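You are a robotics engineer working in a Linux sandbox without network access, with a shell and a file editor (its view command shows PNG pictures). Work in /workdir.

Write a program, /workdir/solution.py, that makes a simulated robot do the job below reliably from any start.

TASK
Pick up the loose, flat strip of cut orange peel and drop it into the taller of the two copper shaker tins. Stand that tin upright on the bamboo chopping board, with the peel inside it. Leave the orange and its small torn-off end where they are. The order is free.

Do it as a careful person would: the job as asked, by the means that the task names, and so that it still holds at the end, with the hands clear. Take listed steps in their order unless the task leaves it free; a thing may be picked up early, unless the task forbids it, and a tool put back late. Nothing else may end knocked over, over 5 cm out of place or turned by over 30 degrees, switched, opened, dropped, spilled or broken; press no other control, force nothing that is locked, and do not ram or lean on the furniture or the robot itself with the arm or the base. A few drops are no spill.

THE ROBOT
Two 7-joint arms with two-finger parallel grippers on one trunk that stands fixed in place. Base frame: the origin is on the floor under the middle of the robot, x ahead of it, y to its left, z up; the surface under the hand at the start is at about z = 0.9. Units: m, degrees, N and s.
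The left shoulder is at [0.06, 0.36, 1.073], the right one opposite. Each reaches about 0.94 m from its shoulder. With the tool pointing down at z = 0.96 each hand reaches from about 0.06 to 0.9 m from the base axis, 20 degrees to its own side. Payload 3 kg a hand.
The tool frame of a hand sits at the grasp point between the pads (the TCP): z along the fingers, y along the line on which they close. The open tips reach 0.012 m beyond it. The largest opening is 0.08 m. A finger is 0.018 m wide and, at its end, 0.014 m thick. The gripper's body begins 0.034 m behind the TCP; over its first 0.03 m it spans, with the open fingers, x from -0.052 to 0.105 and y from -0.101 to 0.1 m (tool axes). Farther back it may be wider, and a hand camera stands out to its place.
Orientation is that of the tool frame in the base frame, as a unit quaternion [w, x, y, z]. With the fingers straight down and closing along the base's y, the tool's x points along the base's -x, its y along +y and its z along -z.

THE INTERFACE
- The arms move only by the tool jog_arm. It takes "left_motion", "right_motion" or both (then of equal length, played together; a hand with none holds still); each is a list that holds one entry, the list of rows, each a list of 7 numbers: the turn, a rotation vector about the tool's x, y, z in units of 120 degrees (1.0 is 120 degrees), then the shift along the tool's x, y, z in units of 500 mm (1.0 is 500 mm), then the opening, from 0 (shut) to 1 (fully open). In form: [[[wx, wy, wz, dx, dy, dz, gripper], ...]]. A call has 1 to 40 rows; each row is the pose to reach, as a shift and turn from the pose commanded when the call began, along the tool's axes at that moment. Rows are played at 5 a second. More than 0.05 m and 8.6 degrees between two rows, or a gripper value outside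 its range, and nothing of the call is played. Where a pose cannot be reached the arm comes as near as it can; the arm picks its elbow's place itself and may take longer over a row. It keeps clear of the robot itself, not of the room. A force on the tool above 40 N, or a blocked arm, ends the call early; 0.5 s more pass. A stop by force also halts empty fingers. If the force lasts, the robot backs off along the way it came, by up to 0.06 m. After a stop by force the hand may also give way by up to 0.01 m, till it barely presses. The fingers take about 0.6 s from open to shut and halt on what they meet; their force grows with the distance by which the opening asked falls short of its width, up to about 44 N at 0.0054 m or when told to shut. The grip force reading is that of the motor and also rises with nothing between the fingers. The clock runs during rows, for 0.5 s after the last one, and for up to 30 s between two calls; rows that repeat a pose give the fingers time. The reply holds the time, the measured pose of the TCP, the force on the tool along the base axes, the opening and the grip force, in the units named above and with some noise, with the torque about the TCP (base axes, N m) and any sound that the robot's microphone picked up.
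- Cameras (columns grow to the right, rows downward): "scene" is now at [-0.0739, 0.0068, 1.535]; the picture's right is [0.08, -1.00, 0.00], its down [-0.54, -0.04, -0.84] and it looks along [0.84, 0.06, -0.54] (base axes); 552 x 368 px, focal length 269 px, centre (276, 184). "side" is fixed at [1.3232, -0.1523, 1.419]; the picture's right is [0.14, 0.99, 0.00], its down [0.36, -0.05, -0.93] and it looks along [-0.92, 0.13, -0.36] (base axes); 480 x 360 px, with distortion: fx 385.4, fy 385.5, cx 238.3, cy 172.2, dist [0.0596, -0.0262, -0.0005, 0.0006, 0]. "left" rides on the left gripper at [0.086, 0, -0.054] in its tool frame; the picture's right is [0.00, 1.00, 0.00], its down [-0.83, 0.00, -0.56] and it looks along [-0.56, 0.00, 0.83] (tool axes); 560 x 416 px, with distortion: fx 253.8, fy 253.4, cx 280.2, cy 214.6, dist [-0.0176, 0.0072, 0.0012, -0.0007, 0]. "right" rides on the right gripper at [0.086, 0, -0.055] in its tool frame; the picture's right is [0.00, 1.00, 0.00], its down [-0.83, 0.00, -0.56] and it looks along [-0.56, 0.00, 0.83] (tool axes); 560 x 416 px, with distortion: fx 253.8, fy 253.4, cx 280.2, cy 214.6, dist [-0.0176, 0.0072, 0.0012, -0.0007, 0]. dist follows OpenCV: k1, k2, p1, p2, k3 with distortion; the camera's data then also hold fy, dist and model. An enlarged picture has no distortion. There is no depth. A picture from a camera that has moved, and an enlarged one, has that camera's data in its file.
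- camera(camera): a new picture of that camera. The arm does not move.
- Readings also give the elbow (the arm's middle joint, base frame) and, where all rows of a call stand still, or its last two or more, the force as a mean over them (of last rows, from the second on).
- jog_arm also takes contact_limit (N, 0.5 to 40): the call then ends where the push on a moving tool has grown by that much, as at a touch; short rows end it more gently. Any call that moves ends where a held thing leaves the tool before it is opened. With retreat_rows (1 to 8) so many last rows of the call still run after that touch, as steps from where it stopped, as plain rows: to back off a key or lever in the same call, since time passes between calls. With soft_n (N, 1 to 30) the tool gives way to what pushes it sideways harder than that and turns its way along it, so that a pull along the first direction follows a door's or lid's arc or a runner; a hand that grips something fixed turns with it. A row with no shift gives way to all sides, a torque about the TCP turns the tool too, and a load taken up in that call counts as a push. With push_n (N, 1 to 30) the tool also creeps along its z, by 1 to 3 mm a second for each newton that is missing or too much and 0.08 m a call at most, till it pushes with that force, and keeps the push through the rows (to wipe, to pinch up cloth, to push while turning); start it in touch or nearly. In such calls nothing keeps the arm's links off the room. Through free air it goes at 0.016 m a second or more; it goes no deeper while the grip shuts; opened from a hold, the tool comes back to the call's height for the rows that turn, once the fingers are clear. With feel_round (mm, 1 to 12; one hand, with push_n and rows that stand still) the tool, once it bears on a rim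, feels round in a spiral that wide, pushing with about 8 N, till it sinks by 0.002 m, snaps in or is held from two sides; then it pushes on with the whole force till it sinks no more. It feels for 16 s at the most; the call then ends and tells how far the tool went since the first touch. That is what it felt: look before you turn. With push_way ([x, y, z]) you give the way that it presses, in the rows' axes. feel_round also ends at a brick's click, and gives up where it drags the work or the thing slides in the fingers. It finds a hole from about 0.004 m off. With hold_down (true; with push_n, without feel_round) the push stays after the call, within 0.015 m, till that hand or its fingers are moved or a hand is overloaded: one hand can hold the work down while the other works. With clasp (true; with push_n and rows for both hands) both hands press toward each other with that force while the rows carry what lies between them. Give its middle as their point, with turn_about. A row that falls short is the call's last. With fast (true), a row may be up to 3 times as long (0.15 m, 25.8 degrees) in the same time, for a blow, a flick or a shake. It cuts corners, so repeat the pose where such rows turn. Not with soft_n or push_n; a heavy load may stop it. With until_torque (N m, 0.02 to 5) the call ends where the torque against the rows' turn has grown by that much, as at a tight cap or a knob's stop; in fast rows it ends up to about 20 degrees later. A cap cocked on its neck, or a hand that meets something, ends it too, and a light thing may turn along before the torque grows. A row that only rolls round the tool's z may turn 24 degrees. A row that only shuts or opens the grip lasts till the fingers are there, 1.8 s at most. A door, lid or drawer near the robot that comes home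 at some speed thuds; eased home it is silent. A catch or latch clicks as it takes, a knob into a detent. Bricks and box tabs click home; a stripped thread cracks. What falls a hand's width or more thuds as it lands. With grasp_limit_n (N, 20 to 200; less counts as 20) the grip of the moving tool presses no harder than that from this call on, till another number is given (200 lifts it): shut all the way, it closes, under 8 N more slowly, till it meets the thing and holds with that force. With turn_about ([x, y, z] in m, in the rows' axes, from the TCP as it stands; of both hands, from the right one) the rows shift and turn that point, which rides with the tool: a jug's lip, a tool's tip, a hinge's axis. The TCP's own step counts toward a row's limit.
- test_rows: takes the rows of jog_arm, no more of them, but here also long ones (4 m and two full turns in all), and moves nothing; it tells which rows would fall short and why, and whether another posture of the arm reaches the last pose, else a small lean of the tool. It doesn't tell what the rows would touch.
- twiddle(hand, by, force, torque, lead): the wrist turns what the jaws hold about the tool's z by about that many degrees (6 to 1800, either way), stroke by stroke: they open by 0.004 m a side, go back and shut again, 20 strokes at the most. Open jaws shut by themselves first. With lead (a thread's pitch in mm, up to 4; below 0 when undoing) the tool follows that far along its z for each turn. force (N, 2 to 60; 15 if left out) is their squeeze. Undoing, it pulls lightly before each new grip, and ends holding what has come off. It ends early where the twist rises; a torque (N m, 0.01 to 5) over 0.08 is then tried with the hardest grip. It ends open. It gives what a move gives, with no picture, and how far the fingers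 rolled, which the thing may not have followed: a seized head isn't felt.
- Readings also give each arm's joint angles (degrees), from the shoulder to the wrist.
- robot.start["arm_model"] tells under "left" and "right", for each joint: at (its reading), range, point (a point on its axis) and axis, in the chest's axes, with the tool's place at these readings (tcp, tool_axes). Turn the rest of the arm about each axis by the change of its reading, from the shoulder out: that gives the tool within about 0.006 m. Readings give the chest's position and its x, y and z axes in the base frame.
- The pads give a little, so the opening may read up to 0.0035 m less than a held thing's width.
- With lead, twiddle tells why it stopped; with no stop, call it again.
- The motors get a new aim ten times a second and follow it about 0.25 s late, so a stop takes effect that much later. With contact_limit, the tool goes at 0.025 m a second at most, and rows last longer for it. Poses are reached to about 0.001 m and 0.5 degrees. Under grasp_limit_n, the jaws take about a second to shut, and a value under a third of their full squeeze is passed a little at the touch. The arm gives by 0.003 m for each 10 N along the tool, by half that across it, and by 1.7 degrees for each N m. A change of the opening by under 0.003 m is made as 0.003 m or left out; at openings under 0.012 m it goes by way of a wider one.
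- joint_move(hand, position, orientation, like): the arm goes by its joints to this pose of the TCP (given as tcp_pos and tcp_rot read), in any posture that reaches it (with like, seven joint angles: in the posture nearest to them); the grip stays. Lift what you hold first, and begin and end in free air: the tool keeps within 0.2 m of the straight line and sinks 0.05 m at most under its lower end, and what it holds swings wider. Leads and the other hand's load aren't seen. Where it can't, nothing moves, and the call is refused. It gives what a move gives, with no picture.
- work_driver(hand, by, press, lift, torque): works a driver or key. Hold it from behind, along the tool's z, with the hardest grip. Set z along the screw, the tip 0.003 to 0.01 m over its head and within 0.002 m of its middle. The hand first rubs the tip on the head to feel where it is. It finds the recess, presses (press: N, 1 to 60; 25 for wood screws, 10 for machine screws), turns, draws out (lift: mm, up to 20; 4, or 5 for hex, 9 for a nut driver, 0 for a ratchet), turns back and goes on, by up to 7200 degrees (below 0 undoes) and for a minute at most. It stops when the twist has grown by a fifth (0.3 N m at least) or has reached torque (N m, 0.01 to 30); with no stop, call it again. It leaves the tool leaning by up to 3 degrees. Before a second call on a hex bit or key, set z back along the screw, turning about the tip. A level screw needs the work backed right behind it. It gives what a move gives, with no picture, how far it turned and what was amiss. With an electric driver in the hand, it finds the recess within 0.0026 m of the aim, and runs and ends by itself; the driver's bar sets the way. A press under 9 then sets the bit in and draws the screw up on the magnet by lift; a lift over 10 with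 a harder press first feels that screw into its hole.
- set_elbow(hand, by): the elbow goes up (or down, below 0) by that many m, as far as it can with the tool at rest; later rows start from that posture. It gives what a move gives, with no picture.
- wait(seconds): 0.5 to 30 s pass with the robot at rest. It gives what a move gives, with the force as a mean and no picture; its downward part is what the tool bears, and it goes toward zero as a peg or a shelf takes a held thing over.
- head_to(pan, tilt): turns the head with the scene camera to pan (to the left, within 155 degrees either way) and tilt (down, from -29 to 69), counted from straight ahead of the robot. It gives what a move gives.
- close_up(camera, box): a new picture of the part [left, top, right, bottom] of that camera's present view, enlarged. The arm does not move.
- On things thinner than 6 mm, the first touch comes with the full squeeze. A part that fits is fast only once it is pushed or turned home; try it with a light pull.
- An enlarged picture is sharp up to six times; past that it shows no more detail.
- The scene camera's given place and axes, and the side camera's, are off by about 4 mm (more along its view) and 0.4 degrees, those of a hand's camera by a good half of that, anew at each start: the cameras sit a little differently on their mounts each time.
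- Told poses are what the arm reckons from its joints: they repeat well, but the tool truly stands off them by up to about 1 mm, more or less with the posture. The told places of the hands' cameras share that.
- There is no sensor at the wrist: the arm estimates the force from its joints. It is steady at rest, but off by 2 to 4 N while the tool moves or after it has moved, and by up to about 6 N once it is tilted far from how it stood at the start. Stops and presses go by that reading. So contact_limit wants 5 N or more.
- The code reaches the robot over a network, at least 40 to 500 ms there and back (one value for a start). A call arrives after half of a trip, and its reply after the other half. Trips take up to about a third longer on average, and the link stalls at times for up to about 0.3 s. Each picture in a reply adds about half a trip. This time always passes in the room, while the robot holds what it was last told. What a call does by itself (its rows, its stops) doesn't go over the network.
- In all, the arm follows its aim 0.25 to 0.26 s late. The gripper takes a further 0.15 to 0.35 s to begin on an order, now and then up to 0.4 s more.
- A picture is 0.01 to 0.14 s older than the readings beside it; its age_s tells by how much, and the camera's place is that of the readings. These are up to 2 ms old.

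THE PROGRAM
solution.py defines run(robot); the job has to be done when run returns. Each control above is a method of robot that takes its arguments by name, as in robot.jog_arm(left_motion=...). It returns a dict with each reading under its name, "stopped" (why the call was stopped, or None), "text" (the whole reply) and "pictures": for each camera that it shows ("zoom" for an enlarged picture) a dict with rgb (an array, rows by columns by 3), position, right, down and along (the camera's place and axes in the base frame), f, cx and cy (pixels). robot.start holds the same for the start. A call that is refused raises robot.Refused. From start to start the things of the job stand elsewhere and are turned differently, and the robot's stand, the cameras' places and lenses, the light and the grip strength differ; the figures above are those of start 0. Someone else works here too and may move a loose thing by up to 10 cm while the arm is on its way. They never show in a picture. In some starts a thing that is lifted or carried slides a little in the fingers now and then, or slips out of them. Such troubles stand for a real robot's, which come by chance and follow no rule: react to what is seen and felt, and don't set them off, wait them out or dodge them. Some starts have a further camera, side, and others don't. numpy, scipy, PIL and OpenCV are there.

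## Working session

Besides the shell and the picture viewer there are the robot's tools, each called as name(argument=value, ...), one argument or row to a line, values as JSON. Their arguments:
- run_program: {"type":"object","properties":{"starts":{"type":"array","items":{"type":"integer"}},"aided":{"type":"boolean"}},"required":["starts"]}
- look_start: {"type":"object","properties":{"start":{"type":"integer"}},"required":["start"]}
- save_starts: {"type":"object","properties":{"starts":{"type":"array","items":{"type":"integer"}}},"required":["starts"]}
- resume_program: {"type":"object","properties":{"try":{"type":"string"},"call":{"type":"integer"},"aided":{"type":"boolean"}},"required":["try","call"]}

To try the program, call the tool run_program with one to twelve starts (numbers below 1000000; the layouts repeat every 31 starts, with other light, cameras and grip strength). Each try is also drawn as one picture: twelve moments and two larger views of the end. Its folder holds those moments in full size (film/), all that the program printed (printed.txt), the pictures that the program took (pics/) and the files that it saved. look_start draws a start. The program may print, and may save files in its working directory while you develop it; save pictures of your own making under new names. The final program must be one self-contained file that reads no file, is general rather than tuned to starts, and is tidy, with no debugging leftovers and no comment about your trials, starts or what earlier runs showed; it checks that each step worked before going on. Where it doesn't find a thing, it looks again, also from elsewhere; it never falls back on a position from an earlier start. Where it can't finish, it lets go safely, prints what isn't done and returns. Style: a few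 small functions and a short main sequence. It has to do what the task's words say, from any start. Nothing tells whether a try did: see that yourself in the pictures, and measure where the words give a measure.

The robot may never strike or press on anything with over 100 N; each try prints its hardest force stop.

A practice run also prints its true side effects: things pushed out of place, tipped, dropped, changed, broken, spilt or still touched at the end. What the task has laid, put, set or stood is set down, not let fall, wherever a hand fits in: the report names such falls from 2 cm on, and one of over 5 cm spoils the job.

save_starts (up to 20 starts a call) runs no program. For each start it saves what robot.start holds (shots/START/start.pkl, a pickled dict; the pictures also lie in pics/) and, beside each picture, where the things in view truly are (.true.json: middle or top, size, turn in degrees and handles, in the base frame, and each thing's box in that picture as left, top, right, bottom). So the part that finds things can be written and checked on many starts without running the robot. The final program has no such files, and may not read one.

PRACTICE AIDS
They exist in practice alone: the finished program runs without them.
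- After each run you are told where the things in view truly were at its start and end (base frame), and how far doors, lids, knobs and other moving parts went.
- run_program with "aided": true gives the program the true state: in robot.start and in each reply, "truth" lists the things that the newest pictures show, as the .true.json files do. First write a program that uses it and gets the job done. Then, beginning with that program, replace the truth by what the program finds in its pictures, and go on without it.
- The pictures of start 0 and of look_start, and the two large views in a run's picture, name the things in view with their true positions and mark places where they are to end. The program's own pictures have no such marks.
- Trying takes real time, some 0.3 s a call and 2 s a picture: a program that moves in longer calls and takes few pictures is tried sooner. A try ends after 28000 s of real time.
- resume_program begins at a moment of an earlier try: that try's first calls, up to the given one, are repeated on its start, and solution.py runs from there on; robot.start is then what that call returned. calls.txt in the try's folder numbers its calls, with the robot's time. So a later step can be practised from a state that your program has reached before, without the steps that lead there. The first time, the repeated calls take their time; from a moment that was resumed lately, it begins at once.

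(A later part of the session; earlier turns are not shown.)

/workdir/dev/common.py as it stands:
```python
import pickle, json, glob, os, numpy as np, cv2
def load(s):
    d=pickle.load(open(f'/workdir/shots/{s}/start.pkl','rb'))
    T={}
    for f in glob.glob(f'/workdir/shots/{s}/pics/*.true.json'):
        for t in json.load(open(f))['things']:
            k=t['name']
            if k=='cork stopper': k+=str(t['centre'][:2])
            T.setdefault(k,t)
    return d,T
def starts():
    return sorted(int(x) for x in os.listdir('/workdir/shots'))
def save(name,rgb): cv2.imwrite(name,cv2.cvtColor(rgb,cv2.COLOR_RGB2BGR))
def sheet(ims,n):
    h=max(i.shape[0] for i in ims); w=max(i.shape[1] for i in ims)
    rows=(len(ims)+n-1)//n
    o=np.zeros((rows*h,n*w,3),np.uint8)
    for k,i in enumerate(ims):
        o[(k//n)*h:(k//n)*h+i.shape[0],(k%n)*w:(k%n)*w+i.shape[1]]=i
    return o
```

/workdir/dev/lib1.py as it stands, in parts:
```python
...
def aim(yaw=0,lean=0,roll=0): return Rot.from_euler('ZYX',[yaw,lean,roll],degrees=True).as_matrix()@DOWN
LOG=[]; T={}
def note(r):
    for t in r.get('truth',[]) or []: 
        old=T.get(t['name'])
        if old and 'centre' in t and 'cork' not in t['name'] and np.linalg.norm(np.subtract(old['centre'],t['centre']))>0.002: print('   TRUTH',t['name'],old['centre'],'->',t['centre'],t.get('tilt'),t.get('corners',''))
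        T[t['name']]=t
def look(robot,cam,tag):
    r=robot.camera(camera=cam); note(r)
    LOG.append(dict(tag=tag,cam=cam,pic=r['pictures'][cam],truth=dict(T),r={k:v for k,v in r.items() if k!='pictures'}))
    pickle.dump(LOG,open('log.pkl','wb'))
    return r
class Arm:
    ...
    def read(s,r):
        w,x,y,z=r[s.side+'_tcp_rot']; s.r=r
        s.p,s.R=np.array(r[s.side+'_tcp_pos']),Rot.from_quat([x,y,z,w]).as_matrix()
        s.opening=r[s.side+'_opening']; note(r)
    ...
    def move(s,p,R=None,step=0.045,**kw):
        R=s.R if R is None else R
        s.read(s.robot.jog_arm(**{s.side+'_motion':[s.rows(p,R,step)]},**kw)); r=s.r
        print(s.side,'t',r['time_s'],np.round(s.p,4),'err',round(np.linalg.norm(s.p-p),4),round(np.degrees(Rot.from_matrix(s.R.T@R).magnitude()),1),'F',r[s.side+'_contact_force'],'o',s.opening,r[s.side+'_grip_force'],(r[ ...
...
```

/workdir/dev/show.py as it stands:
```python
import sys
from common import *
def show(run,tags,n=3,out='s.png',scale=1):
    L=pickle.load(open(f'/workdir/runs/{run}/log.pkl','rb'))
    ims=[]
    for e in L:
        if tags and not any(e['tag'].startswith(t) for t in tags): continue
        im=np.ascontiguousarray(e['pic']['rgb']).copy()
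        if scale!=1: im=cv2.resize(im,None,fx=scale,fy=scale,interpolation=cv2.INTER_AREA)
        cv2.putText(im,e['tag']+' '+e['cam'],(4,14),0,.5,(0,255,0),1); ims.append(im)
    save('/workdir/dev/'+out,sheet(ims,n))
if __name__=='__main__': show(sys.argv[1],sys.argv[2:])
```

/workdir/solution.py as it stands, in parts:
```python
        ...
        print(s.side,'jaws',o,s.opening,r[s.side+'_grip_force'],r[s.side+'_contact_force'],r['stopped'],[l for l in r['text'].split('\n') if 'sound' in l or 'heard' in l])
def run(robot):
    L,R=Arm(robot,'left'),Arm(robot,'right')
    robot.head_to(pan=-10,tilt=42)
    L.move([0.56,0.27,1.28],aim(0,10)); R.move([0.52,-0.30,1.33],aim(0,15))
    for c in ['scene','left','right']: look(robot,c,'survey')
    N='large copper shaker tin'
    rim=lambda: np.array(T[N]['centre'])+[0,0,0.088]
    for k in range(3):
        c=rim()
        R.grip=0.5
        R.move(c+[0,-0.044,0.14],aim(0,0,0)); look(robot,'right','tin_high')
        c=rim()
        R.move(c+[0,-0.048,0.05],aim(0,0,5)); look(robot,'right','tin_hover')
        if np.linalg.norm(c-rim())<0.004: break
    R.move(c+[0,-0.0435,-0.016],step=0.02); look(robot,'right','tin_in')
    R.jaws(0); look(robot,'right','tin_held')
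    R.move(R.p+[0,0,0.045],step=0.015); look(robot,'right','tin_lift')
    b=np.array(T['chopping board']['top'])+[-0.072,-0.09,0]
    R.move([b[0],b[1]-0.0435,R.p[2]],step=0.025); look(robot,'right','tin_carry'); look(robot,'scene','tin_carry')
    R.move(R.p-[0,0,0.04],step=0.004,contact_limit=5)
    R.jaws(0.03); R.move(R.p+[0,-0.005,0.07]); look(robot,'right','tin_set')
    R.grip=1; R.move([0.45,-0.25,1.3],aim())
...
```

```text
truly, at the end (base frame, m): orange peel middle [0.559, 0.006, 0.936]; large copper shaker tin middle [0.555, 0.001, 1.007], turned -95.0 degrees; chopping board top [0.628, 0.093, 0.918], turned 88.0 degrees; bitters cap middle [0.67, -0.195, 1.062], turned 112.0 degrees; cork stopper middle [0.75, -0.189, 1.158], turned 129.0 degrees; syrup pump middle [0.588, 0.6, 1.08], slid to -0.0 (shut 0.0, open 0.013); bitters bottle middle [0.67, -0.195, 0.984], turned 112.0 degrees; part-peeled orange middle [0.641, 0.138, 0.955], turned 90.0 degrees; half-lifted orange peel middle [0.668, 0.113, 0.968], turned 90.0 degrees; torn orange end middle [0.582, -0.117, 0.917], turned 90.0 degrees; cork stopper middle [0.854, -0.258, 1.158], turned 142.0 degrees; rye whiskey bottle middle [0.75, -0.189, 1.029], turned 129.0 degrees
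truly, parts that move: syrup pump slides from 0 (shut) to 13 (open) mm: -0 at the start, -0 to -0 on the way, -0 at the end
, 0.9, 0.0] o 0.056 0.0  []
yaw 21.801409486351844
left t 30.8 [0.7137 0.1085 0.9831] err 0.0015 0.6 F [-0.7, 2.2, 2.7] o 0.056 0.0  []
left t 32.1 [0.7052 0.1039 0.9448] err 0.0005 0.2 F [-1.2, 1.3, 2.9] o 0.056 0.1  []
left t 35.1 [0.7063 0.1034 0.9332] err 0.0082 0.3 F [-1.3, 1.1, 2.3] o 0.056 0.0 stopped in row 12 (left hand): the force on the tool changed by as muc []
left t 35.9 [0.7062 0.1036 0.934 ] err 0.0003 0.0 F [-1.1, 0.2, 1.3] o 0.056 0.1  []
   TRUTH orange peel [0.701, 0.102, 0.923] -> [0.701, 0.1, 0.922] None [[0.67, 0.1, 0.923], [0.675, 0.08, 0.927], [0.732, 0.095, 0.923], [0.724, 0.12, 0.923]]
left jaws 0.034 0.0339 3.3 [-0.8, 0.3, 2.3] stopped in row 3 (left hand): the held thing left the tool; the commanded pose is now the measured one []
curl [0.7065 0.1035 0.9359] 0.0319 stopped in row 1 (left hand): the held thing left the tool; the commanded pose is now the measured one 3.0 [-2.1, 0.7, 5.2]
   TRUTH orange peel [0.701, 0.1, 0.922] -> [0.704, 0.1, 0.927] None [[0.672, 0.094, 0.925], [0.686, 0.077, 0.927], [0.736, 0.104, 0.93], [0.728, 0.12, 0.928]]
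left t 39.6 [0.7088 0.1038 0.9475] err 0.049 0.0 F [-1.7, 1.5, -1.9] o 0.0155 2.0 stopped in row 2 (left hand): the held thing left the tool; the comman []
   TRUTH orange peel [0.704, 0.101, 0.927] -> [0.677, 0.103, 1.134] None [[0.649, 0.114, 1.127], [0.652, 0.088, 1.129], [0.706, 0.094, 1.143], [0.706, 0.112, 1.14]]
left t 42.6 [0.6781 0.104  1.1552] err 0.0008 0.4 F [-0.1, 0.2, 0.6] o 0.0185 0.9  []
   TRUTH orange peel [0.677, 0.103, 1.133] -> [0.558, -0.001, 1.133] None [[0.532, 0.009, 1.122], [0.534, -0.016, 1.124], [0.586, -0.009, 1.147], [0.586, 0.008, 1.144]]
left t 45.1 [5.5620e-01 2.0000e-04 1.1546e+00] err 0.0015 0.6 F [1.3, 3.3, -0.5] o 0.0185 2.1  []
   TRUTH orange peel [0.558, -0.001, 1.133] -> [0.557, 0.0, 1.073] None [[0.531, 0.011, 1.062], [0.533, -0.015, 1.064], [0.585, -0.008, 1.087], [0.585, 0.009, 1.084]]
left t 46.9 [0.5549 0.0014 1.0945] err 0.0006 0.1 F [-0.4, 2.6, 1.9] o 0.0185 1.6  []
   TRUTH orange peel [0.557, 0.0, 1.073] -> [0.559, 0.006, 0.937] None [[0.533, 0.014, 0.924], [0.532, -0.007, 0.925], [0.582, -0.009, 0.954], [0.573, 0.023, 0.952]]
left jaws 0.045 0.0454 0.1 [-0.2, 2.6, 1.7] None []
left t 49.7 [0.5548 0.0015 1.1559] err 0.001 0.0 F [0.1, 2.3, -1.5] o 0.0454 0.0  []
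left t 51.4 [6.0810e-01 8.0000e-04 1.2096e+00] err 0.0088 2.1 F [-2.4, 1.7, 0.0] o 0.08 0.1  []
left t 54.9 [0.5    0.3007 1.2992] err 0.0011 0.1 F [0.9, -0.4, -0.1] o 0.08 0.0  []

start 7: the program ran to its end; ended at 67 s after 52 calls; force stops 0; side effects: none; picture: runs/007_start7/film.png
truly, at the start (base frame, m): orange peel middle [0.651, 0.201, 0.923]; large copper shaker tin middle [0.477, -0.2, 0.988], turned -166.0 degrees; chopping board top [0.578, 0.192, 0.918], turned 88.0 degrees; cork stopper middle [0.7, -0.089, 1.158], turned 129.0 degrees; bitters cap middle [0.62, -0.096, 1.062], turned 112.0 degrees; cork stopper middle [0.804, -0.159, 1.158], turned 142.0 degrees; bitters bottle middle [0.62, -0.096, 0.984], turned 112.0 degrees; half-lifted orange peel middle [0.618, 0.213, 0.968], turned 90.0 degrees; rye whiskey bottle middle [0.7, -0.089, 1.029], turned 129.0 degrees; part-peeled orange middle [0.591, 0.237, 0.955], turned 90.0 degrees
truly, at the end (base frame, m): orange peel middle [0.504, 0.101, 0.943]; large copper shaker tin middle [0.506, 0.1, 1.007], turned -167.0 degrees; chopping board top [0.578, 0.192, 0.918], turned 88.0 degrees; cork stopper middle [0.7, -0.089, 1.158], turned 129.0 degrees; bitters cap middle [0.62, -0.096, 1.062], turned 112.0 degrees; part-peeled orange middle [0.591, 0.237, 0.955], turned 90.0 degrees; half-lifted orange peel middle [0.618, 0.213, 0.968], turned 90.0 degrees; cork stopper middle [0.804, -0.159, 1.158], turned 142.0 degrees; gilt rocks glass middle [0.485, -0.4, 0.946], turned 110.0 degrees; bitters bottle middle [0.62, -0.096, 0.984], turned 112.0 degrees; gilt glass mug middle [0.636, -0.294, 0.946], turned 18.0 degrees; bamboo chopping board middle [0.578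, 0.192, 0.909], turned 88.0 degrees; rye whiskey bottle middle [0.7, -0.089, 1.029], turned 129.0 degrees; tall copper jigger middle [0.6, -0.465, 0.961], turned 90.0 degrees; small copper shaker tin middle [0.475, -0.515, 0.964], turned 90.0 degrees
7, -1.6, 0.6] o 0.0561 0.1  []
yaw 21.801409486351815
left t 38.9 [0.6654 0.2073 0.9829] err 0.0009 0.2 F [-0.4, -0.7, 1.2] o 0.0561 0.0  []
left t 40.6 [0.6556 0.2028 0.9448] err 0.0002 0.2 F [-0.2, -2.2, 1.7] o 0.0561 0.0  []
left t 43.6 [0.6557 0.2029 0.9327] err 0.0077 0.2 F [-0.4, -1.4, 1.5] o 0.0561 0.0 stopped in row 12 (left hand): the force on the tool changed by as muc []
left t 44.5 [0.6557 0.2028 0.9338] err 0.0001 0.2 F [-0.3, -1.3, -0.1] o 0.0561 0.1  []
   TRUTH orange peel [0.651, 0.201, 0.923] -> [0.651, 0.199, 0.922] None [[0.62, 0.2, 0.923], [0.625, 0.179, 0.927], [0.682, 0.194, 0.923], [0.675, 0.219, 0.923]]
left jaws 0.034 0.0347 3.3 [0.0, -1.6, 1.3] None []
   TRUTH orange peel [0.651, 0.199, 0.922] -> [0.651, 0.199, 0.924] None [[0.62, 0.2, 0.925], [0.625, 0.179, 0.926], [0.681, 0.195, 0.928], [0.677, 0.218, 0.923]]
curl [0.6559 0.2029 0.9419] 0.0172 stopped in row 5 (left hand): the held thing left the tool; the commanded pose is now the measured one 2.6 [-1.3, -1.6, 4.3]
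   TRUTH orange peel [0.651, 0.199, 0.924] -> [0.663, 0.199, 0.979] None [[0.631, 0.192, 0.975], [0.646, 0.176, 0.975], [0.694, 0.204, 0.985], [0.687, 0.219, 0.983]]
left t 51.0 [0.6659 0.2027 1.0007] err 0.0012 0.2 F [-0.7, -2.8, -2.1] o 0.0172 1.5  []
   TRUTH orange peel [0.663, 0.199, 0.979] -> [0.636, 0.201, 1.132] None [[0.604, 0.205, 1.122], [0.612, 0.184, 1.124], [0.665, 0.194, 1.143], [0.664, 0.211, 1.141]]
left t 53.7 [0.6355 0.2029 1.1541] err 0.001 0.2 F [0.3, -0.9, -1.0] o 0.0172 1.3  []
   TRUTH orange peel [0.636, 0.201, 1.132] -> [0.511, 0.099, 1.133] None [[0.484, 0.108, 1.121], [0.482, 0.088, 1.118], [0.537, 0.092, 1.149], [0.537, 0.109, 1.147]]
left t 56.8 [0.5062 0.101  1.155 ] err 0.001 0.4 F [-0.7, -0.5, -0.8] o 0.0172 1.5  []
   TRUTH orange peel [0.511, 0.099, 1.134] -> [0.51, 0.098, 1.074] None [[0.484, 0.107, 1.061], [0.482, 0.088, 1.058], [0.537, 0.091, 1.09], [0.536, 0.108, 1.088]]
left t 58.9 [0.5057 0.1002 1.0953] err 0.0005 0.0 F [-0.4, 1.0, 2.8] o 0.0172 1.3  []
   TRUTH orange peel [0.51, 0.098, 1.074] -> [0.503, 0.101, 0.943] None [[0.477, 0.108, 0.959], [0.503, 0.074, 0.931], [0.525, 0.089, 0.925], [0.503, 0.127, 0.949]]
left jaws 0.045 0.0449 0.1 [-0.7, 1.4, 2.6] None []
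left t 61.8 [0.5065 0.0997 1.1553] err 0.0007 0.0 F [0.0, -1.4, -1.8] o 0.0449 0.1  []
left t 63.3 [0.5653 0.1004 1.2148] err 0.0008 0.3 F [-1.0, -2.0, -0.8] o 0.0799 0.1  []
left t 66.7 [0.5015 0.3    1.3   ] err 0.0015 0.5 F [-0.1, -1.7, -1.3] o 0.0799 0.0  []

start 8: the program ran to its end; ended at 61 s after 52 calls; force stops 0; side effects: none; picture: runs/007_start8/film.png
truly, at the start (base frame, m): orange peel middle [0.701, 0.152, 0.923]; large copper shaker tin middle [0.561, -0.21, 0.988], turned -120.0 degrees; chopping board top [0.628, 0.143, 0.918], turned 88.0 degrees; cork stopper middle [0.75, -0.139, 1.158], turned 129.0 degrees; bitters cap middle [0.67, -0.145, 1.062], turned 112.0 degrees; part-peeled orange middle [0.641, 0.188, 0.955], turned 90.0 degrees; half-lifted orange peel middle [0.668, 0.163, 0.968], turned 90.0 degrees; cork stopper middle [0.854, -0.208, 1.158], turned 142.0 degrees; bamboo chopping board middle [0.628, 0.143, 0.909], turned 88.0 degrees; bitters bottle middle [0.67, -0.145, 0.984], turned 112.0 degrees
truly, at the end (base frame, m): orange peel middle [0.56, 0.047, 0.936]; large copper shaker tin middle [0.556, 0.051, 1.007], turned -121.0 degrees; chopping board top [0.628, 0.143, 0.918], turned 88.0 degrees; bitters cap middle [0.67, -0.145, 1.062], turned 112.0 degrees; cork stopper middle [0.75, -0.139, 1.158], turned 129.0 degrees; part-peeled orange middle [0.641, 0.188, 0.955], turned 90.0 degrees; half-lifted orange peel middle [0.668, 0.163, 0.968], turned 90.0 degrees; bitters bottle middle [0.67, -0.145, 0.984], turned 112.0 degrees; syrup pump middle [0.588, 0.65, 1.08], slid to -0.0 (shut 0.0, open 0.013); cork stopper middle [0.854, -0.208, 1.158], turned 142.0 degrees; gilt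 rocks glass middle [0.535, -0.45, 0.946], turned 110.0 degrees; bamboo chopping board middle [0.628, 0.143, 0.909], turned 88.0 degrees; gilt glass mug middle [0.687, -0.344, 0.946], turned 18.0 degrees; rye whiskey bottle middle [0.75, -0.139, 1.029], turned 129.0 degrees; torn orange end middle [0.582, -0.067, 0.917], turned 90.0 degrees
truly, parts that move: syrup pump slides from 0 (shut) to 13 (open) mm: -0 at the start, -0 to -0 on the way, -0 at the end
 err 0.0008 0.2 F [-1.2, 0.9, 0.1] o 0.0562 0.1  []
yaw 21.801409486351815
left t 35.5 [0.7152 0.1572 0.9818] err 0.0013 0.5 F [-1.3, 0.9, -0.8] o 0.0562 0.1  []
left t 37.0 [0.7053 0.1537 0.9455] err 0.0006 0.1 F [-0.2, 0.6, -3.7] o 0.0562 0.0  []
left t 40.0 [0.7053 0.1532 0.9331] err 0.0081 0.0 F [-0.2, -0.2, -0.8] o 0.0562 0.1 stopped in row 12 (left hand): the force on the tool changed by as muc []
left t 40.9 [0.7053 0.1533 0.9341] err 0.0001 0.0 F [-0.1, -0.8, -1.6] o 0.0562 0.0  []
   TRUTH orange peel [0.701, 0.152, 0.923] -> [0.701, 0.15, 0.922] None [[0.67, 0.15, 0.922], [0.675, 0.13, 0.927], [0.732, 0.145, 0.923], [0.724, 0.17, 0.923]]
left jaws 0.034 0.0339 3.1 [0.2, -0.7, 0.6] stopped in row 2 (left hand): the held thing left the tool; the commanded pose is now the measured one []
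curl [0.7056 0.153  0.9375] 0.0304 stopped in row 1 (left hand): the held thing left the tool; the commanded pose is now the measured one 2.9 [-0.5, 0.1, 0.9]
   TRUTH orange peel [0.701, 0.15, 0.922] -> [0.711, 0.15, 0.97] None [[0.678, 0.144, 0.968], [0.685, 0.129, 0.97], [0.743, 0.154, 0.972], [0.735, 0.169, 0.97]]
left t 45.7 [0.7148 0.1528 0.9909] err 0.0067 0.2 F [-0.7, 0.7, -3.6] o 0.0156 1.3 stopped in row 5 (left hand): the held thing left the tool; the comman []
   TRUTH orange peel [0.711, 0.15, 0.97] -> [0.684, 0.151, 1.133] None [[0.653, 0.156, 1.125], [0.66, 0.136, 1.128], [0.714, 0.144, 1.141], [0.713, 0.161, 1.139]]
left t 48.4 [0.6849 0.1527 1.1545] err 0.0005 0.3 F [0.8, -0.2, -1.7] o 0.0168 1.3  []
   TRUTH orange peel [0.684, 0.151, 1.133] -> [0.559, 0.05, 1.134] None [[0.532, 0.06, 1.123], [0.535, 0.035, 1.126], [0.587, 0.042, 1.147], [0.586, 0.06, 1.145]]
left t 51.1 [0.5555 0.0516 1.1556] err 0.001 0.3 F [1.0, 0.5, -0.9] o 0.0168 1.7  []
   TRUTH orange peel [0.558, 0.05, 1.134] -> [0.56, 0.05, 1.073] None [[0.533, 0.06, 1.063], [0.536, 0.034, 1.065], [0.588, 0.042, 1.086], [0.587, 0.059, 1.084]]
left t 53.0 [0.5565 0.0511 1.0948] err 0.0005 0.0 F [2.1, 0.5, 0.1] o 0.0168 1.2  []
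   TRUTH orange peel [0.56, 0.05, 1.073] -> [0.56, 0.047, 0.937] None [[0.541, 0.067, 0.927], [0.547, 0.023, 0.953], [0.579, 0.034, 0.952], [0.566, 0.074, 0.924]]
left jaws 0.045 0.0449 0.1 [2.0, 0.7, 0.2] None []
left t 55.9 [0.5557 0.0514 1.1558] err 0.0009 0.1 F [-0.8, -0.1, -0.8] o 0.0449 0.0  []
left t 57.5 [0.6159 0.0505 1.2147] err 0.0006 0.2 F [-0.5, -0.2, -0.7] o 0.08 0.0  []
left t 60.9 [0.4989 0.2999 1.3005] err 0.0012 0.4 F [0.5, -0.4, 0.4] o 0.08 0.1  []

start 9: the program ran to its end; ended at 74 s after 52 calls; force stops 0; side effects: none; picture: runs/007_start9/film.png
truly, at the start (base frame, m): orange peel middle [0.701, 0.151, 0.923]; large copper shaker tin middle [0.529, -0.212, 0.988], turned 85.0 degrees; chopping board top [0.628, 0.142, 0.918], turned 88.0 degrees; cork stopper middle [0.75, -0.139, 1.158], turned 129.0 degrees; bitters cap middle [0.67, -0.146, 1.062], turned 112.0 degrees; cork stopper middle [0.854, -0.209, 1.158], turned 142.0 degrees; bitters bottle middle [0.67, -0.146, 0.984], turned 112.0 degrees; half-lifted orange peel middle [0.668, 0.163, 0.968], turned 90.0 degrees; part-peeled orange middle [0.641, 0.187, 0.955], turned 90.0 degrees; rye whiskey bottle middle [0.75, -0.139, 1.029], turned 129.0 degrees; gilt glass mug middle [0.686, -0.344, 0.946], turned 18.0 degrees; bamboo chopping board middle [0.628, 0.142, 0.909], turned 88.0 degrees; torn orange end middle [0.582, -0.067, 0.917], turned 90.0 degrees; gilt rocks glass middle [0.535, -0.45, 0.946], turned 110.0 degrees; wheat whiskey bottle middle [0.854, -0.209, 1.029], turned 142.0 degrees
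truly, at the end (base frame, m): orange peel middle [0.554, 0.052, 0.935]; large copper shaker tin middle [0.557, 0.05, 1.007], turned 85.0 degrees; chopping board top [0.628, 0.142, 0.918], turned 88.0 degrees; bitters cap middle [0.67, -0.146, 1.062], turned 112.0 degrees; cork stopper middle [0.75, -0.139, 1.158], turned 129.0 degrees; part-peeled orange middle [0.641, 0.187, 0.955], turned 90.0 degrees; half-lifted orange peel middle [0.668, 0.163, 0.968], turned 90.0 degrees; bitters bottle middle [0.67, -0.146, 0.984], turned 112.0 degrees; syrup pump middle [0.588, 0.65, 1.08], slid to -0.0 (shut 0.0, open 0.013); cork stopper middle [0.854, -0.209, 1.158], turned 142.0 degrees; gilt rocks glass middle [0.535, -0.45, 0.946], turned 110.0 degrees; bamboo chopping board middle [0.628, 0.142, 0.909], turned 88.0 degrees; gilt glass mug middle [0.686, -0.344, 0.946], turned 18.0 degrees; rye whiskey bottle middle [0.75, -0.139, 1.029], turned 129.0 degrees; torn orange end middle [0.582, -0.067, 0.917], turned 90.0 degrees
truly, parts that move: syrup pump slides from 0 (shut) to 13 (open) mm: -0 at the start, -0 to -0 on the way, -0 at the end
497] err 0.0009 0.3 F [0.2, 0.5, 0.8] o 0.0801 0.1  []
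left t 39.4 [0.7417 0.1511 1.083 ] err 0.0007 0.2 F [-0.6, -0.6, -0.2] o 0.0559 0.1  []
yaw 21.801409486351815
left t 41.8 [0.7137 0.1565 0.9838] err 0.0015 0.2 F [0.2, 0.2, 1.4] o 0.0559 0.0  []
left t 43.8 [0.7057 0.1527 0.9437] err 0.0013 0.2 F [-0.4, 0.4, 0.6] o 0.0559 0.1  []
left t 47.0 [0.7062 0.1525 0.9331] err 0.0081 0.2 F [0.1, 0.1, 1.6] o 0.0559 0.1 stopped in row 12 (left hand): the force on the tool changed by as muc []
left t 48.1 [0.7061 0.1523 0.934 ] err 0.0002 0.0 F [-0.2, 0.0, 0.7] o 0.0559 0.1  []
   TRUTH orange peel [0.701, 0.151, 0.923] -> [0.701, 0.149, 0.922] None [[0.67, 0.149, 0.923], [0.675, 0.129, 0.926], [0.732, 0.143, 0.923], [0.725, 0.168, 0.923]]
left jaws 0.034 0.0351 2.2 [0.0, -0.2, 1.7] None []
curl [0.7064 0.1521 0.9383] 0.0283 stopped in row 1 (left hand): the held thing left the tool; the commanded pose is now the measured one 2.8 [0.1, -0.6, 3.3]
   TRUTH orange peel [0.701, 0.149, 0.922] -> [0.708, 0.149, 0.953] None [[0.676, 0.141, 0.951], [0.691, 0.125, 0.951], [0.739, 0.153, 0.958], [0.732, 0.169, 0.955]]
left t 54.3 [0.7122 0.1524 0.9746] err 0.0241 0.0 F [-1.1, 0.1, -0.1] o 0.0159 1.5 stopped in row 4 (left hand): the held thing left the tool; the comman []
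   TRUTH orange peel [0.708, 0.149, 0.953] -> [0.681, 0.151, 1.132] None [[0.653, 0.16, 1.126], [0.657, 0.135, 1.125], [0.711, 0.143, 1.142], [0.71, 0.16, 1.14]]
left t 57.8 [0.6823 0.1526 1.1546] err 0.0005 0.2 F [0.4, 0.8, 0.1] o 0.0169 1.5  []
   TRUTH orange peel [0.681, 0.151, 1.133] -> [0.56, 0.048, 1.134] None [[0.534, 0.058, 1.123], [0.538, 0.032, 1.122], [0.587, 0.041, 1.149], [0.587, 0.058, 1.146]]
left t 61.1 [0.557  0.0495 1.156 ] err 0.0011 0.4 F [1.0, 0.3, 1.9] o 0.0169 1.6  []
   TRUTH orange peel [0.56, 0.048, 1.134] -> [0.56, 0.048, 1.072] None [[0.533, 0.058, 1.061], [0.538, 0.032, 1.061], [0.587, 0.041, 1.087], [0.587, 0.058, 1.085]]
left t 63.5 [0.557  0.0505 1.0943] err 0.0009 0.1 F [-0.7, 0.8, 0.5] o 0.0169 1.3  []
   TRUTH orange peel [0.56, 0.048, 1.072] -> [0.555, 0.052, 0.936] None [[0.531, 0.063, 0.951], [0.535, 0.036, 0.951], [0.579, 0.034, 0.927], [0.575, 0.068, 0.928]]
left jaws 0.045 0.045 0.1 [-0.8, 0.7, 0.5] None []
left t 67.1 [0.5566 0.0498 1.1552] err 0.0005 0.0 F [-0.4, -0.5, -0.3] o 0.045 0.0  []
left t 69.2 [0.6169 0.0499 1.2155] err 0.0005 0.3 F [-0.7, 0.1, 1.0] o 0.0798 0.1  []
left t 73.9 [0.5015 0.3009 1.2989] err 0.0021 0.5 F [-0.2, 0.5, -0.5] o 0.0798 0.0  []

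start 10: the program ran to its end; ended at 69 s after 56 calls; force stops 0; side effects: tin large tipped; picture: runs/007_start10/film.png
truly, at the start (base frame, m): orange peel middle [0.701, 0.201, 0.923]; large copper shaker tin middle [0.524, -0.142, 0.988], turned 116.0 degrees; chopping board top [0.628, 0.192, 0.918], turned 88.0 degrees; cork stopper middle [0.75, -0.089, 1.158], turned 129.0 degrees; bitters cap middle [0.67, -0.096, 1.062], turned 112.0 degrees; half-lifted orange peel middle [0.668, 0.213, 0.968], turned 90.0 degrees; part-peeled orange middle [0.641, 0.237, 0.955], turned 90.0 degrees; bamboo chopping board middle [0.628, 0.192, 0.909], turned 88.0 degrees; cork stopper middle [0.854, -0.159, 1.158], turned 142.0 degrees
truly, at the end (base frame, m): orange peel middle [0.609, -0.197, 0.904]; large copper shaker tin middle [0.57, -0.273, 0.937], turned 170.0 degrees; chopping board top [0.628, 0.192, 0.918], turned 88.0 degrees; bitters cap middle [0.67, -0.096, 1.062], turned 112.0 degrees; cork stopper middle [0.75, -0.089, 1.158], turned 129.0 degrees; part-peeled orange middle [0.641, 0.237, 0.955], turned 90.0 degrees; half-lifted orange peel middle [0.668, 0.213, 0.968], turned 90.0 degrees; gilt rocks glass middle [0.535, -0.405, 0.946], turned 108.0 degrees; bamboo chopping board middle [0.628, 0.192, 0.909], turned 88.0 degrees; bitters bottle middle [0.67, -0.096, 0.984], turned 112.0 degrees; gilt glass mug middle [0.687, -0.295, 0.946], turned 19.0 degrees; small copper shaker tin middle [0.525, -0.515, 0.964], turned 90.0 degrees; cork stopper middle [0.854, -0.159, 1.158], turned 142.0 degrees; tall copper jigger middle [0.65, -0.465, 0.961], turned 90.0 degrees
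one []
right t 29.7 [0.5567 0.0535 1.0863] err 0.0007 0.1 F [-1.1, -0.1, -1.0] o 0.03 0.1  []
right t 33.0 [ 0.4499 -0.2502  1.2995] err 0.0005 0.4 F [0.1, 0.8, -1.6] o 0.0797 0.1  []
left t 34.4 [0.5995 0.1704 1.2501] err 0.0006 0.4 F [0.4, 0.5, 0.4] o 0.0799 0.0  []
left t 36.9 [0.7409 0.2002 1.0829] err 0.0008 0.3 F [0.4, -1.1, 1.0] o 0.0559 0.0  []
yaw 21.801409486351858
left t 38.7 [0.7148 0.207  0.9831] err 0.0005 0.4 F [0.9, -0.5, 0.8] o 0.0559 0.0  []
left t 40.2 [0.7058 0.2025 0.9456] err 0.0007 0.2 F [1.2, -0.3, 1.2] o 0.0559 0.0  []
left t 43.2 [0.7058 0.2026 0.9328] err 0.0078 0.0 F [1.3, -2.0, 0.2] o 0.0559 0.0 stopped in row 12 (left hand): the force on the tool changed by as muc []
left t 44.1 [0.705  0.203  0.9338] err 0.0009 0.2 F [1.6, -1.9, -0.1] o 0.0559 0.1  []
left jaws 0.034 0.0348 2.6 [1.2, -1.9, 2.1] None []
   TRUTH orange peel [0.701, 0.2, 0.922] -> [0.701, 0.201, 0.924] None [[0.67, 0.201, 0.924], [0.675, 0.18, 0.926], [0.733, 0.203, 0.925], [0.726, 0.219, 0.923]]
curl [0.7053 0.2025 0.9428] 0.0178 stopped in row 6 (left hand): the held thing left the tool; the commanded pose is now the measured one 2.5 [1.5, -1.0, 2.6]
   TRUTH orange peel [0.701, 0.201, 0.924] -> [0.712, 0.201, 0.981] None [[0.682, 0.2, 0.978], [0.687, 0.179, 0.978], [0.744, 0.205, 0.985], [0.736, 0.221, 0.983]]
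left t 50.8 [0.7152 0.203  1.0017] err 0.0012 0.2 F [0.0, 0.0, -2.2] o 0.0175 1.4  []
   TRUTH orange peel [0.712, 0.201, 0.981] -> [0.685, 0.203, 1.064] None [[0.658, 0.213, 1.056], [0.661, 0.187, 1.058], [0.715, 0.195, 1.073], [0.714, 0.212, 1.071]]
left t 52.5 [0.6855 0.2032 1.0848] err 0.0004 0.3 F [0.8, 1.4, -1.0] o 0.0175 1.3  []
   TRUTH orange peel [0.685, 0.203, 1.064] -> [0.596, -0.171, 1.062] None [[0.569, -0.162, 1.052], [0.574, -0.187, 1.052], [0.624, -0.178, 1.076], [0.624, -0.161, 1.074]]
left t 59.2 [ 0.5929 -0.1697  1.0843] err 0.1058 2.5 F [1.6, 0.2, -0.3] o 0.0175 0.8  []
left t 60.4 [ 0.5925 -0.1705  1.0851] err 0.1209 0.1 F [0.8, 0.6, 0.9] o 0.0175 1.4  []
   TRUTH orange peel [0.596, -0.172, 1.063] -> [0.609, -0.197, 0.904] None [[0.578, -0.194, 0.905], [0.63, -0.219, 0.901], [0.641, -0.195, 0.902], [0.585, -0.174, 0.902]]
left jaws 0.045 0.0444 0.0 [0.8, 0.5, 0.9] None []
left t 62.8 [ 0.5926 -0.1705  1.0851] err 0.105 0.0 F [0.9, 0.5, 0.9] o 0.0444 0.1  []
left t 64.1 [ 0.5926 -0.1705  1.0851] err 0.1245 17.5 F [0.9, 0.5, 0.9] o 0.0799 0.0  []
left t 68.7 [0.5001 0.2997 1.3   ] err 0.0003 0.5 F [0.7, -1.0, 1.1] o 0.0799 0.1  []
```

```bash
cd /workdir && for s in 3 10; do echo == $s; cut -c1-210 runs/007_start$s/printed.txt | head -24; done; for s in 1 2 4 5 6 7 8 9; do echo == $s; grep "TRUTH large" runs/007_start$s/printed.txt | cut -c33-; done
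```

```text
== 3
left t 2.8 [0.5598 0.2706 1.28  ] err 0.0006 0.1 F [-1.2, -3.7, -1.2] o 0.0801 0.0  []
right t 4.1 [ 0.5205 -0.3001  1.3301] err 0.0005 0.3 F [1.4, 2.9, 0.1] o 0.0801 0.0  []
right t 5.9 [ 0.5415 -0.3013  1.2162] err 0.0006 0.5 F [1.3, 1.0, -0.7] o 0.04 0.0  []
   TRUTH large copper shaker tin [0.542, -0.257, 0.988] -> [0.55, -0.211, 0.988] 0 
right t 7.4 [ 0.5423 -0.3045  1.1255] err 0.0008 0.5 F [-0.7, 3.1, 0.0] o 0.04 0.0  []
   TRUTH large copper shaker tin [0.55, -0.211, 0.988] -> [0.552, -0.197, 0.992] 10 
   TRUTH large copper shaker tin [0.552, -0.197, 0.992] -> [0.456, -0.098, 0.943] 81 
   TRUTH torn orange end [0.582, -0.067, 0.917] -> [0.61, -0.056, 0.919] 16 
right t 9.0 [ 0.5517 -0.2409  1.22  ] err 0.0003 0.3 F [1.7, 1.1, 0.8] o 0.04 0.0  []
   TRUTH large copper shaker tin [0.456, -0.098, 0.943] -> [0.441, -0.096, 0.938] 90 
   TRUTH large copper shaker tin [0.441, -0.096, 0.938] -> [0.35, -0.739, 0.038] 85 
right t 11.1 [ 0.4416 -0.1439  1.0762] err 0.0006 0.2 F [0.9, 0.4, 1.2] o 0.04 0.1  ['heard: thud']
   TRUTH large copper shaker tin [0.35, -0.739, 0.038] -> [0.375, -0.736, 0.038] 85 
   TRUTH large copper shaker tin [0.375, -0.736, 0.038] -> [0.5, -0.696, 0.038] 85 
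right t 14.4 [ 0.4251 -0.3173  0.8564] err 0.7518 4.2 F [-1.8, 0.1, 3.0] o 0.04 0.0 stopped in row 14 (right hand): the force on the tool passed its limit []
right t 15.8 [ 0.428  -0.3203  0.8546] err 0.8032 3.9 F [-1.0, 2.6, 5.9] o 0.04 0.1 stopped in row 4 (right hand): the force on the tool passed its limit  []
right t 17.4 [ 0.4306 -0.3248  0.8521] err 0.8529 4.2 F [2.8, 1.2, 3.4] o 0.04 0.1 stopped in row 5 (right hand): the force on the tool passed its limit  []
right jaws 0 0.0 28.3 [1.0, 2.7, -0.5] None []
right t 21.4 [ 0.4302 -0.3252  0.8976] err 0.0006 0.0 F [1.0, 1.1, -1.3] o 0.0 28.5  []
right t 23.3 [ 0.4398 -0.2875  0.8971] err 0.318 1.1 F [1.2, 0.3, -2.0] o 0.0059 0.1 stopped in row 7 (right hand): the force on the tool passed its limit  []
right t 24.8 [ 0.4398 -0.2881  0.897 ] err 0.0399 0.2 F [0.4, 1.9, 0.4] o 0.0 0.1 stopped in row 4 (right hand): the force on the tool changed by as muc []
right jaws 0.03 0.0295 0.1 [-2.2, 5.3, 0.8] None []
right t 27.5 [ 0.4407 -0.2934  0.9664] err 0.0016 0.1 F [0.9, 1.3, -1.5] o 0.0299 0.1  []
right t 30.6 [ 0.45   -0.2507  1.3001] err 0.0007 0.4 F [1.2, 1.2, -1.6] o 0.0801 0.0  []
== 10
left t 2.9 [0.5604 0.2701 1.2796] err 0.0006 0.2 F [0.5, 0.2, -1.6] o 0.0799 0.0  []
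right t 4.8 [ 0.5198 -0.3006  1.3297] err 0.0007 0.2 F [0.4, -0.3, -0.5] o 0.0799 0.0  []
right t 7.1 [ 0.5241 -0.1858  1.2164] err 0.0005 0.3 F [-0.7, 0.0, -0.3] o 0.0401 0.0  []
   TRUTH large copper shaker tin [0.524, -0.142, 0.988] -> [0.546, -0.188, 0.99] 4 
right t 8.6 [ 0.5239 -0.1896  1.1258] err 0.0005 0.4 F [-0.3, -0.9, 0.5] o 0.0401 0.0  []
   TRUTH large copper shaker tin [0.546, -0.188, 0.99] -> [0.552, -0.2, 0.992] 12 
   TRUTH large copper shaker tin [0.552, -0.2, 0.992] -> [0.573, -0.274, 0.938] 85 
   TRUTH gilt rocks glass [0.535, -0.4, 0.946] -> [0.535, -0.405, 0.946] 0 
right t 10.2 [ 0.5524 -0.2441  1.22  ] err 0.0004 0.3 F [-2.0, 0.0, 0.3] o 0.0401 0.1  []
right t 12.1 [ 0.5715 -0.3225  1.0755] err 0.0009 0.2 F [-1.6, -1.1, 0.1] o 0.0401 0.1  []
right t 13.8 [ 0.571 -0.317  1.01 ] err 0.0011 0.1 F [-1.7, -0.6, 1.6] o 0.0401 0.1  []
right jaws 0 0.0 33.7 [-1.9, -0.5, 0.9] None []
right t 17.2 [ 0.5717 -0.3171  1.0555] err 0.0001 0.0 F [0.4, 0.8, -1.5] o 0.0 33.6  []
right t 22.6 [0.5571 0.059  1.0555] err 0.0012 0.1 F [-0.7, -2.3, 0.0] o 0.0 34.0  []
right t 26.7 [0.5565 0.0589 1.0156] err 0.0006 0.0 F [0.2, -0.3, 1.9] o 0.0 34.3  []
right jaws 0.03 0.03 0.0 [0.0, -0.3, 2.1] None []
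right t 29.7 [0.5567 0.0535 1.0863] err 0.0007 0.1 F [-1.1, -0.1, -1.0] o 0.03 0.1  []
right t 33.0 [ 0.4499 -0.2502  1.2995] err 0.0005 0.4 F [0.1, 0.8, -1.6] o 0.0797 0.1  []
left t 34.4 [0.5995 0.1704 1.2501] err 0.0006 0.4 F [0.4, 0.5, 0.4] o 0.0799 0.0  []
left t 36.9 [0.7409 0.2002 1.0829] err 0.0008 0.3 F [0.4, -1.1, 1.0] o 0.0559 0.0  []
yaw 21.801409486351858
left t 38.7 [0.7148 0.207  0.9831] err 0.0005 0.4 F [0.9, -0.5, 0.8] o 0.0559 0.0  []
left t 40.2 [0.7058 0.2025 0.9456] err 0.0007 0.2 F [1.2, -0.3, 1.2] o 0.0559 0.0  []
left t 43.2 [0.7058 0.2026 0.9328] err 0.0078 0.0 F [1.3, -2.0, 0.2] o 0.0559 0.0 stopped in row 12 (left hand): the force on the tool changed by as muc []
== 1
 [0.482, -0.128, 0.988] -> [0.482, -0.13, 0.988] 0 
 [0.482, -0.13, 0.988] -> [0.483, -0.131, 1.032] 1 
 [0.483, -0.131, 1.033] -> [0.507, 0.102, 1.034] 0 
 [0.507, 0.102, 1.034] -> [0.507, 0.102, 1.007] 0 
== 2
 [0.526, -0.248, 0.988] -> [0.526, -0.249, 1.033] 0 
 [0.526, -0.249, 1.033] -> [0.556, 0.001, 1.034] 0 
 [0.556, 0.001, 1.034] -> [0.556, 0.0, 1.007] 0 
== 4
 [0.496, -0.201, 0.988] -> [0.496, -0.203, 0.988] 0 
 [0.496, -0.203, 0.988] -> [0.496, -0.204, 1.033] 0 
 [0.496, -0.204, 1.033] -> [0.555, 0.1, 1.033] 0 
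 [0.555, 0.1, 1.033] -> [0.555, 0.1, 1.007] 0 
== 5
 [0.511, -0.252, 0.988] -> [0.512, -0.253, 1.033] 0 
 [0.511, -0.253, 1.033] -> [0.555, 0.052, 1.032] 0 
 [0.555, 0.051, 1.033] -> [0.555, 0.051, 1.007] 0 
== 6
 [0.562, -0.211, 0.988] -> [0.562, -0.212, 1.032] 1 
 [0.562, -0.212, 1.032] -> [0.555, 0.002, 1.034] 0 
 [0.555, 0.002, 1.034] -> [0.555, 0.001, 1.007] 0 
== 7
 [0.477, -0.201, 0.988] -> [0.477, -0.202, 1.033] 1 
 [0.477, -0.202, 1.033] -> [0.506, 0.101, 1.032] 1 
 [0.506, 0.101, 1.032] -> [0.506, 0.101, 1.007] 1 
== 8
 [0.561, -0.211, 0.988] -> [0.562, -0.212, 1.032] 0 
 [0.561, -0.212, 1.032] -> [0.556, 0.051, 1.033] 0 
 [0.556, 0.051, 1.033] -> [0.556, 0.05, 1.007] 0 
== 9
 [0.529, -0.213, 0.988] -> [0.529, -0.214, 1.032] 1 
 [0.529, -0.214, 1.032] -> [0.557, 0.051, 1.033] 0 
 [0.557, 0.051, 1.033] -> [0.557, 0.05, 1.007] 0 
```

```bash
cd /workdir/dev && python3 -c "
from show import *
show('007_start3',['tin'],4,'s.png',0.6); show('007_start10',['tin'],4,'s2.png',0.6)
a=cv2.imread('s.png');b=cv2.imread('s2.png');cv2.imwrite('s.png',np.vstack([a,b]))"
```

```text
(no output)
```

View /workdir/dev/s.png

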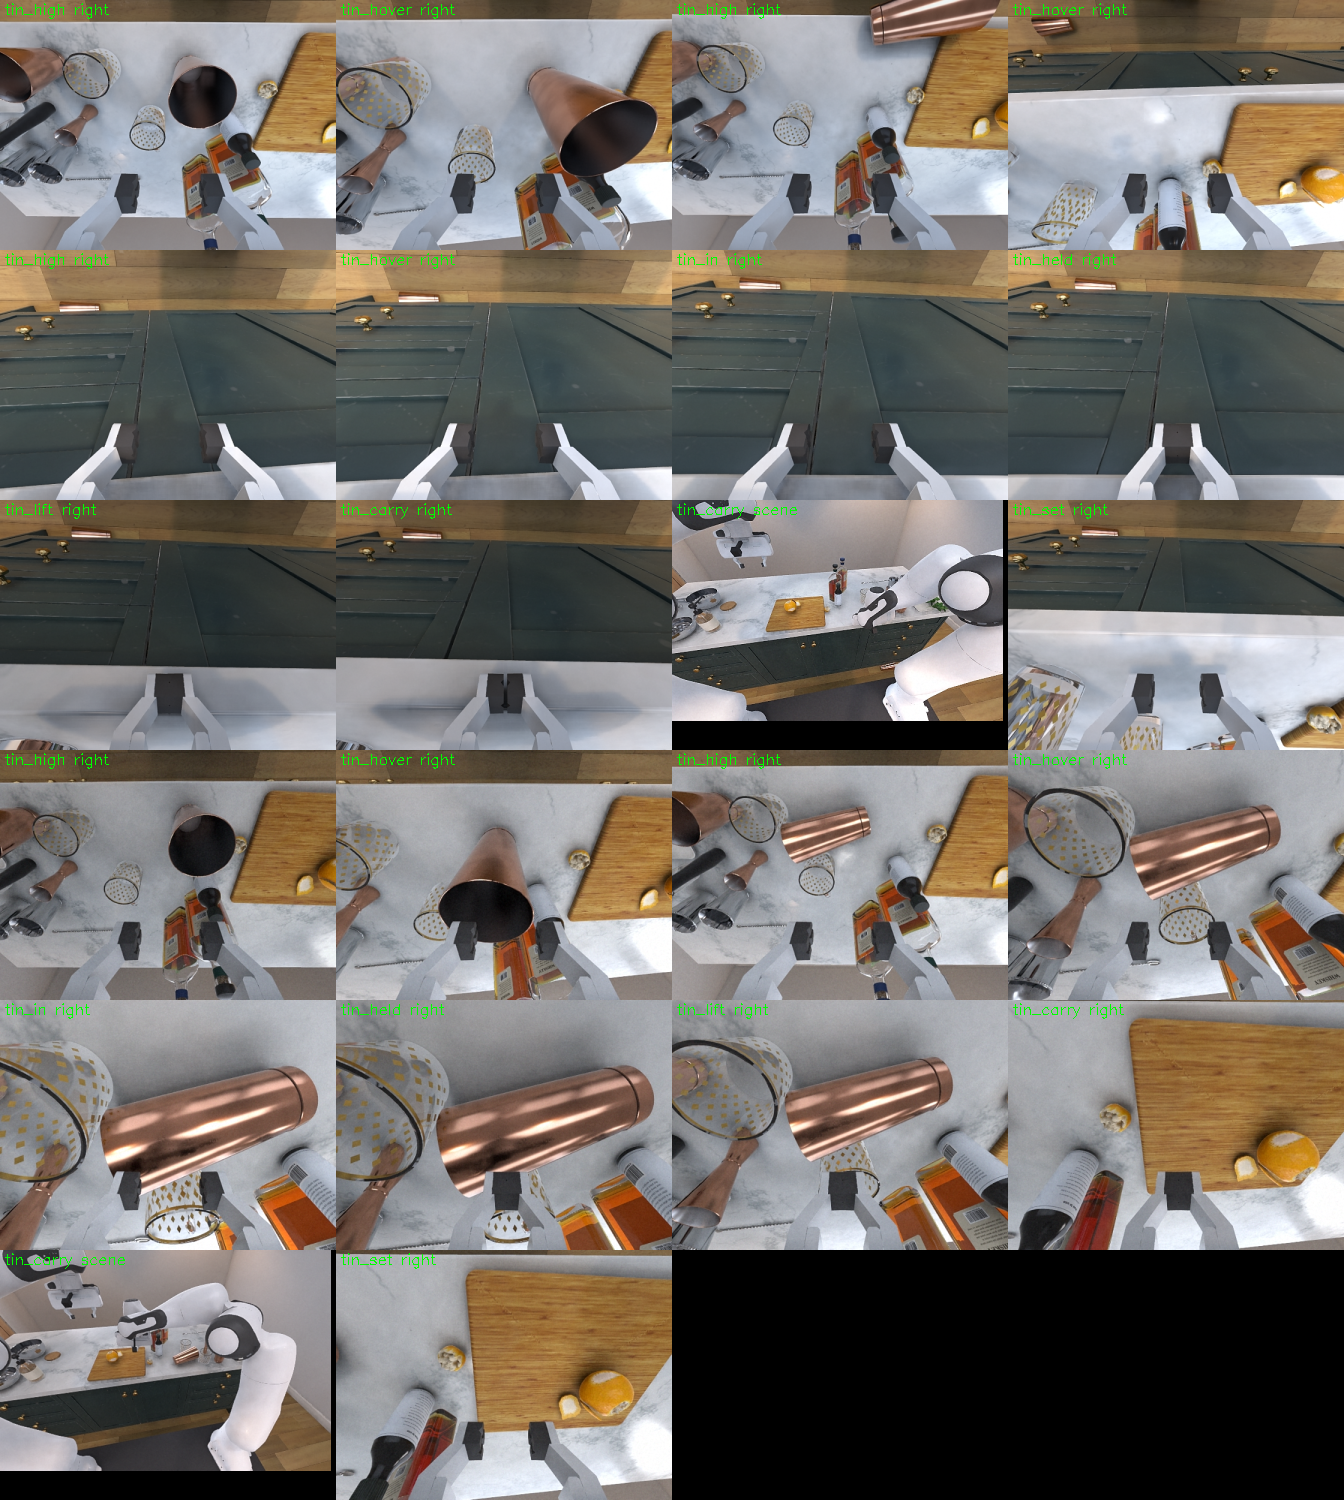

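```bash
cd /workdir && python3 - <<'E'
s=open('dev/lib1.py').read()
s=s.replace("LOG=[]; T={}","LOG=[]; T={}\nOUT=open('out.txt','w')\ndef print(*a): OUT.write(' '.join(map(str,a))+'\\n'); OUT.flush()")
open('dev/lib1.py','w').write(s)
s+='''
def run(robot):
    L,R=Arm(robot,'left'),Arm(robot,'right')
    N='large copper shaker tin'
    R.move([0.52,-0.30,1.33],aim(0,15))
    look(robot,'right','survey')
    c=np.array(T[N]['centre'])+[0,0,0.088]
    R.grip=0.5
    R.move(c+[0,-0.044,0.14],aim(0,0,0))
    for k in range(25):
        r=robot.wait(seconds=0.5) if k>14 else look(robot,'right','w%d'%k)
        note(r)
        print(r['time_s'],T[N]['centre'],T[N]['tilt'],T[N]['yaw'])
'''
open('solution.py','w').write(s)
E
```

```text
(no output)
```

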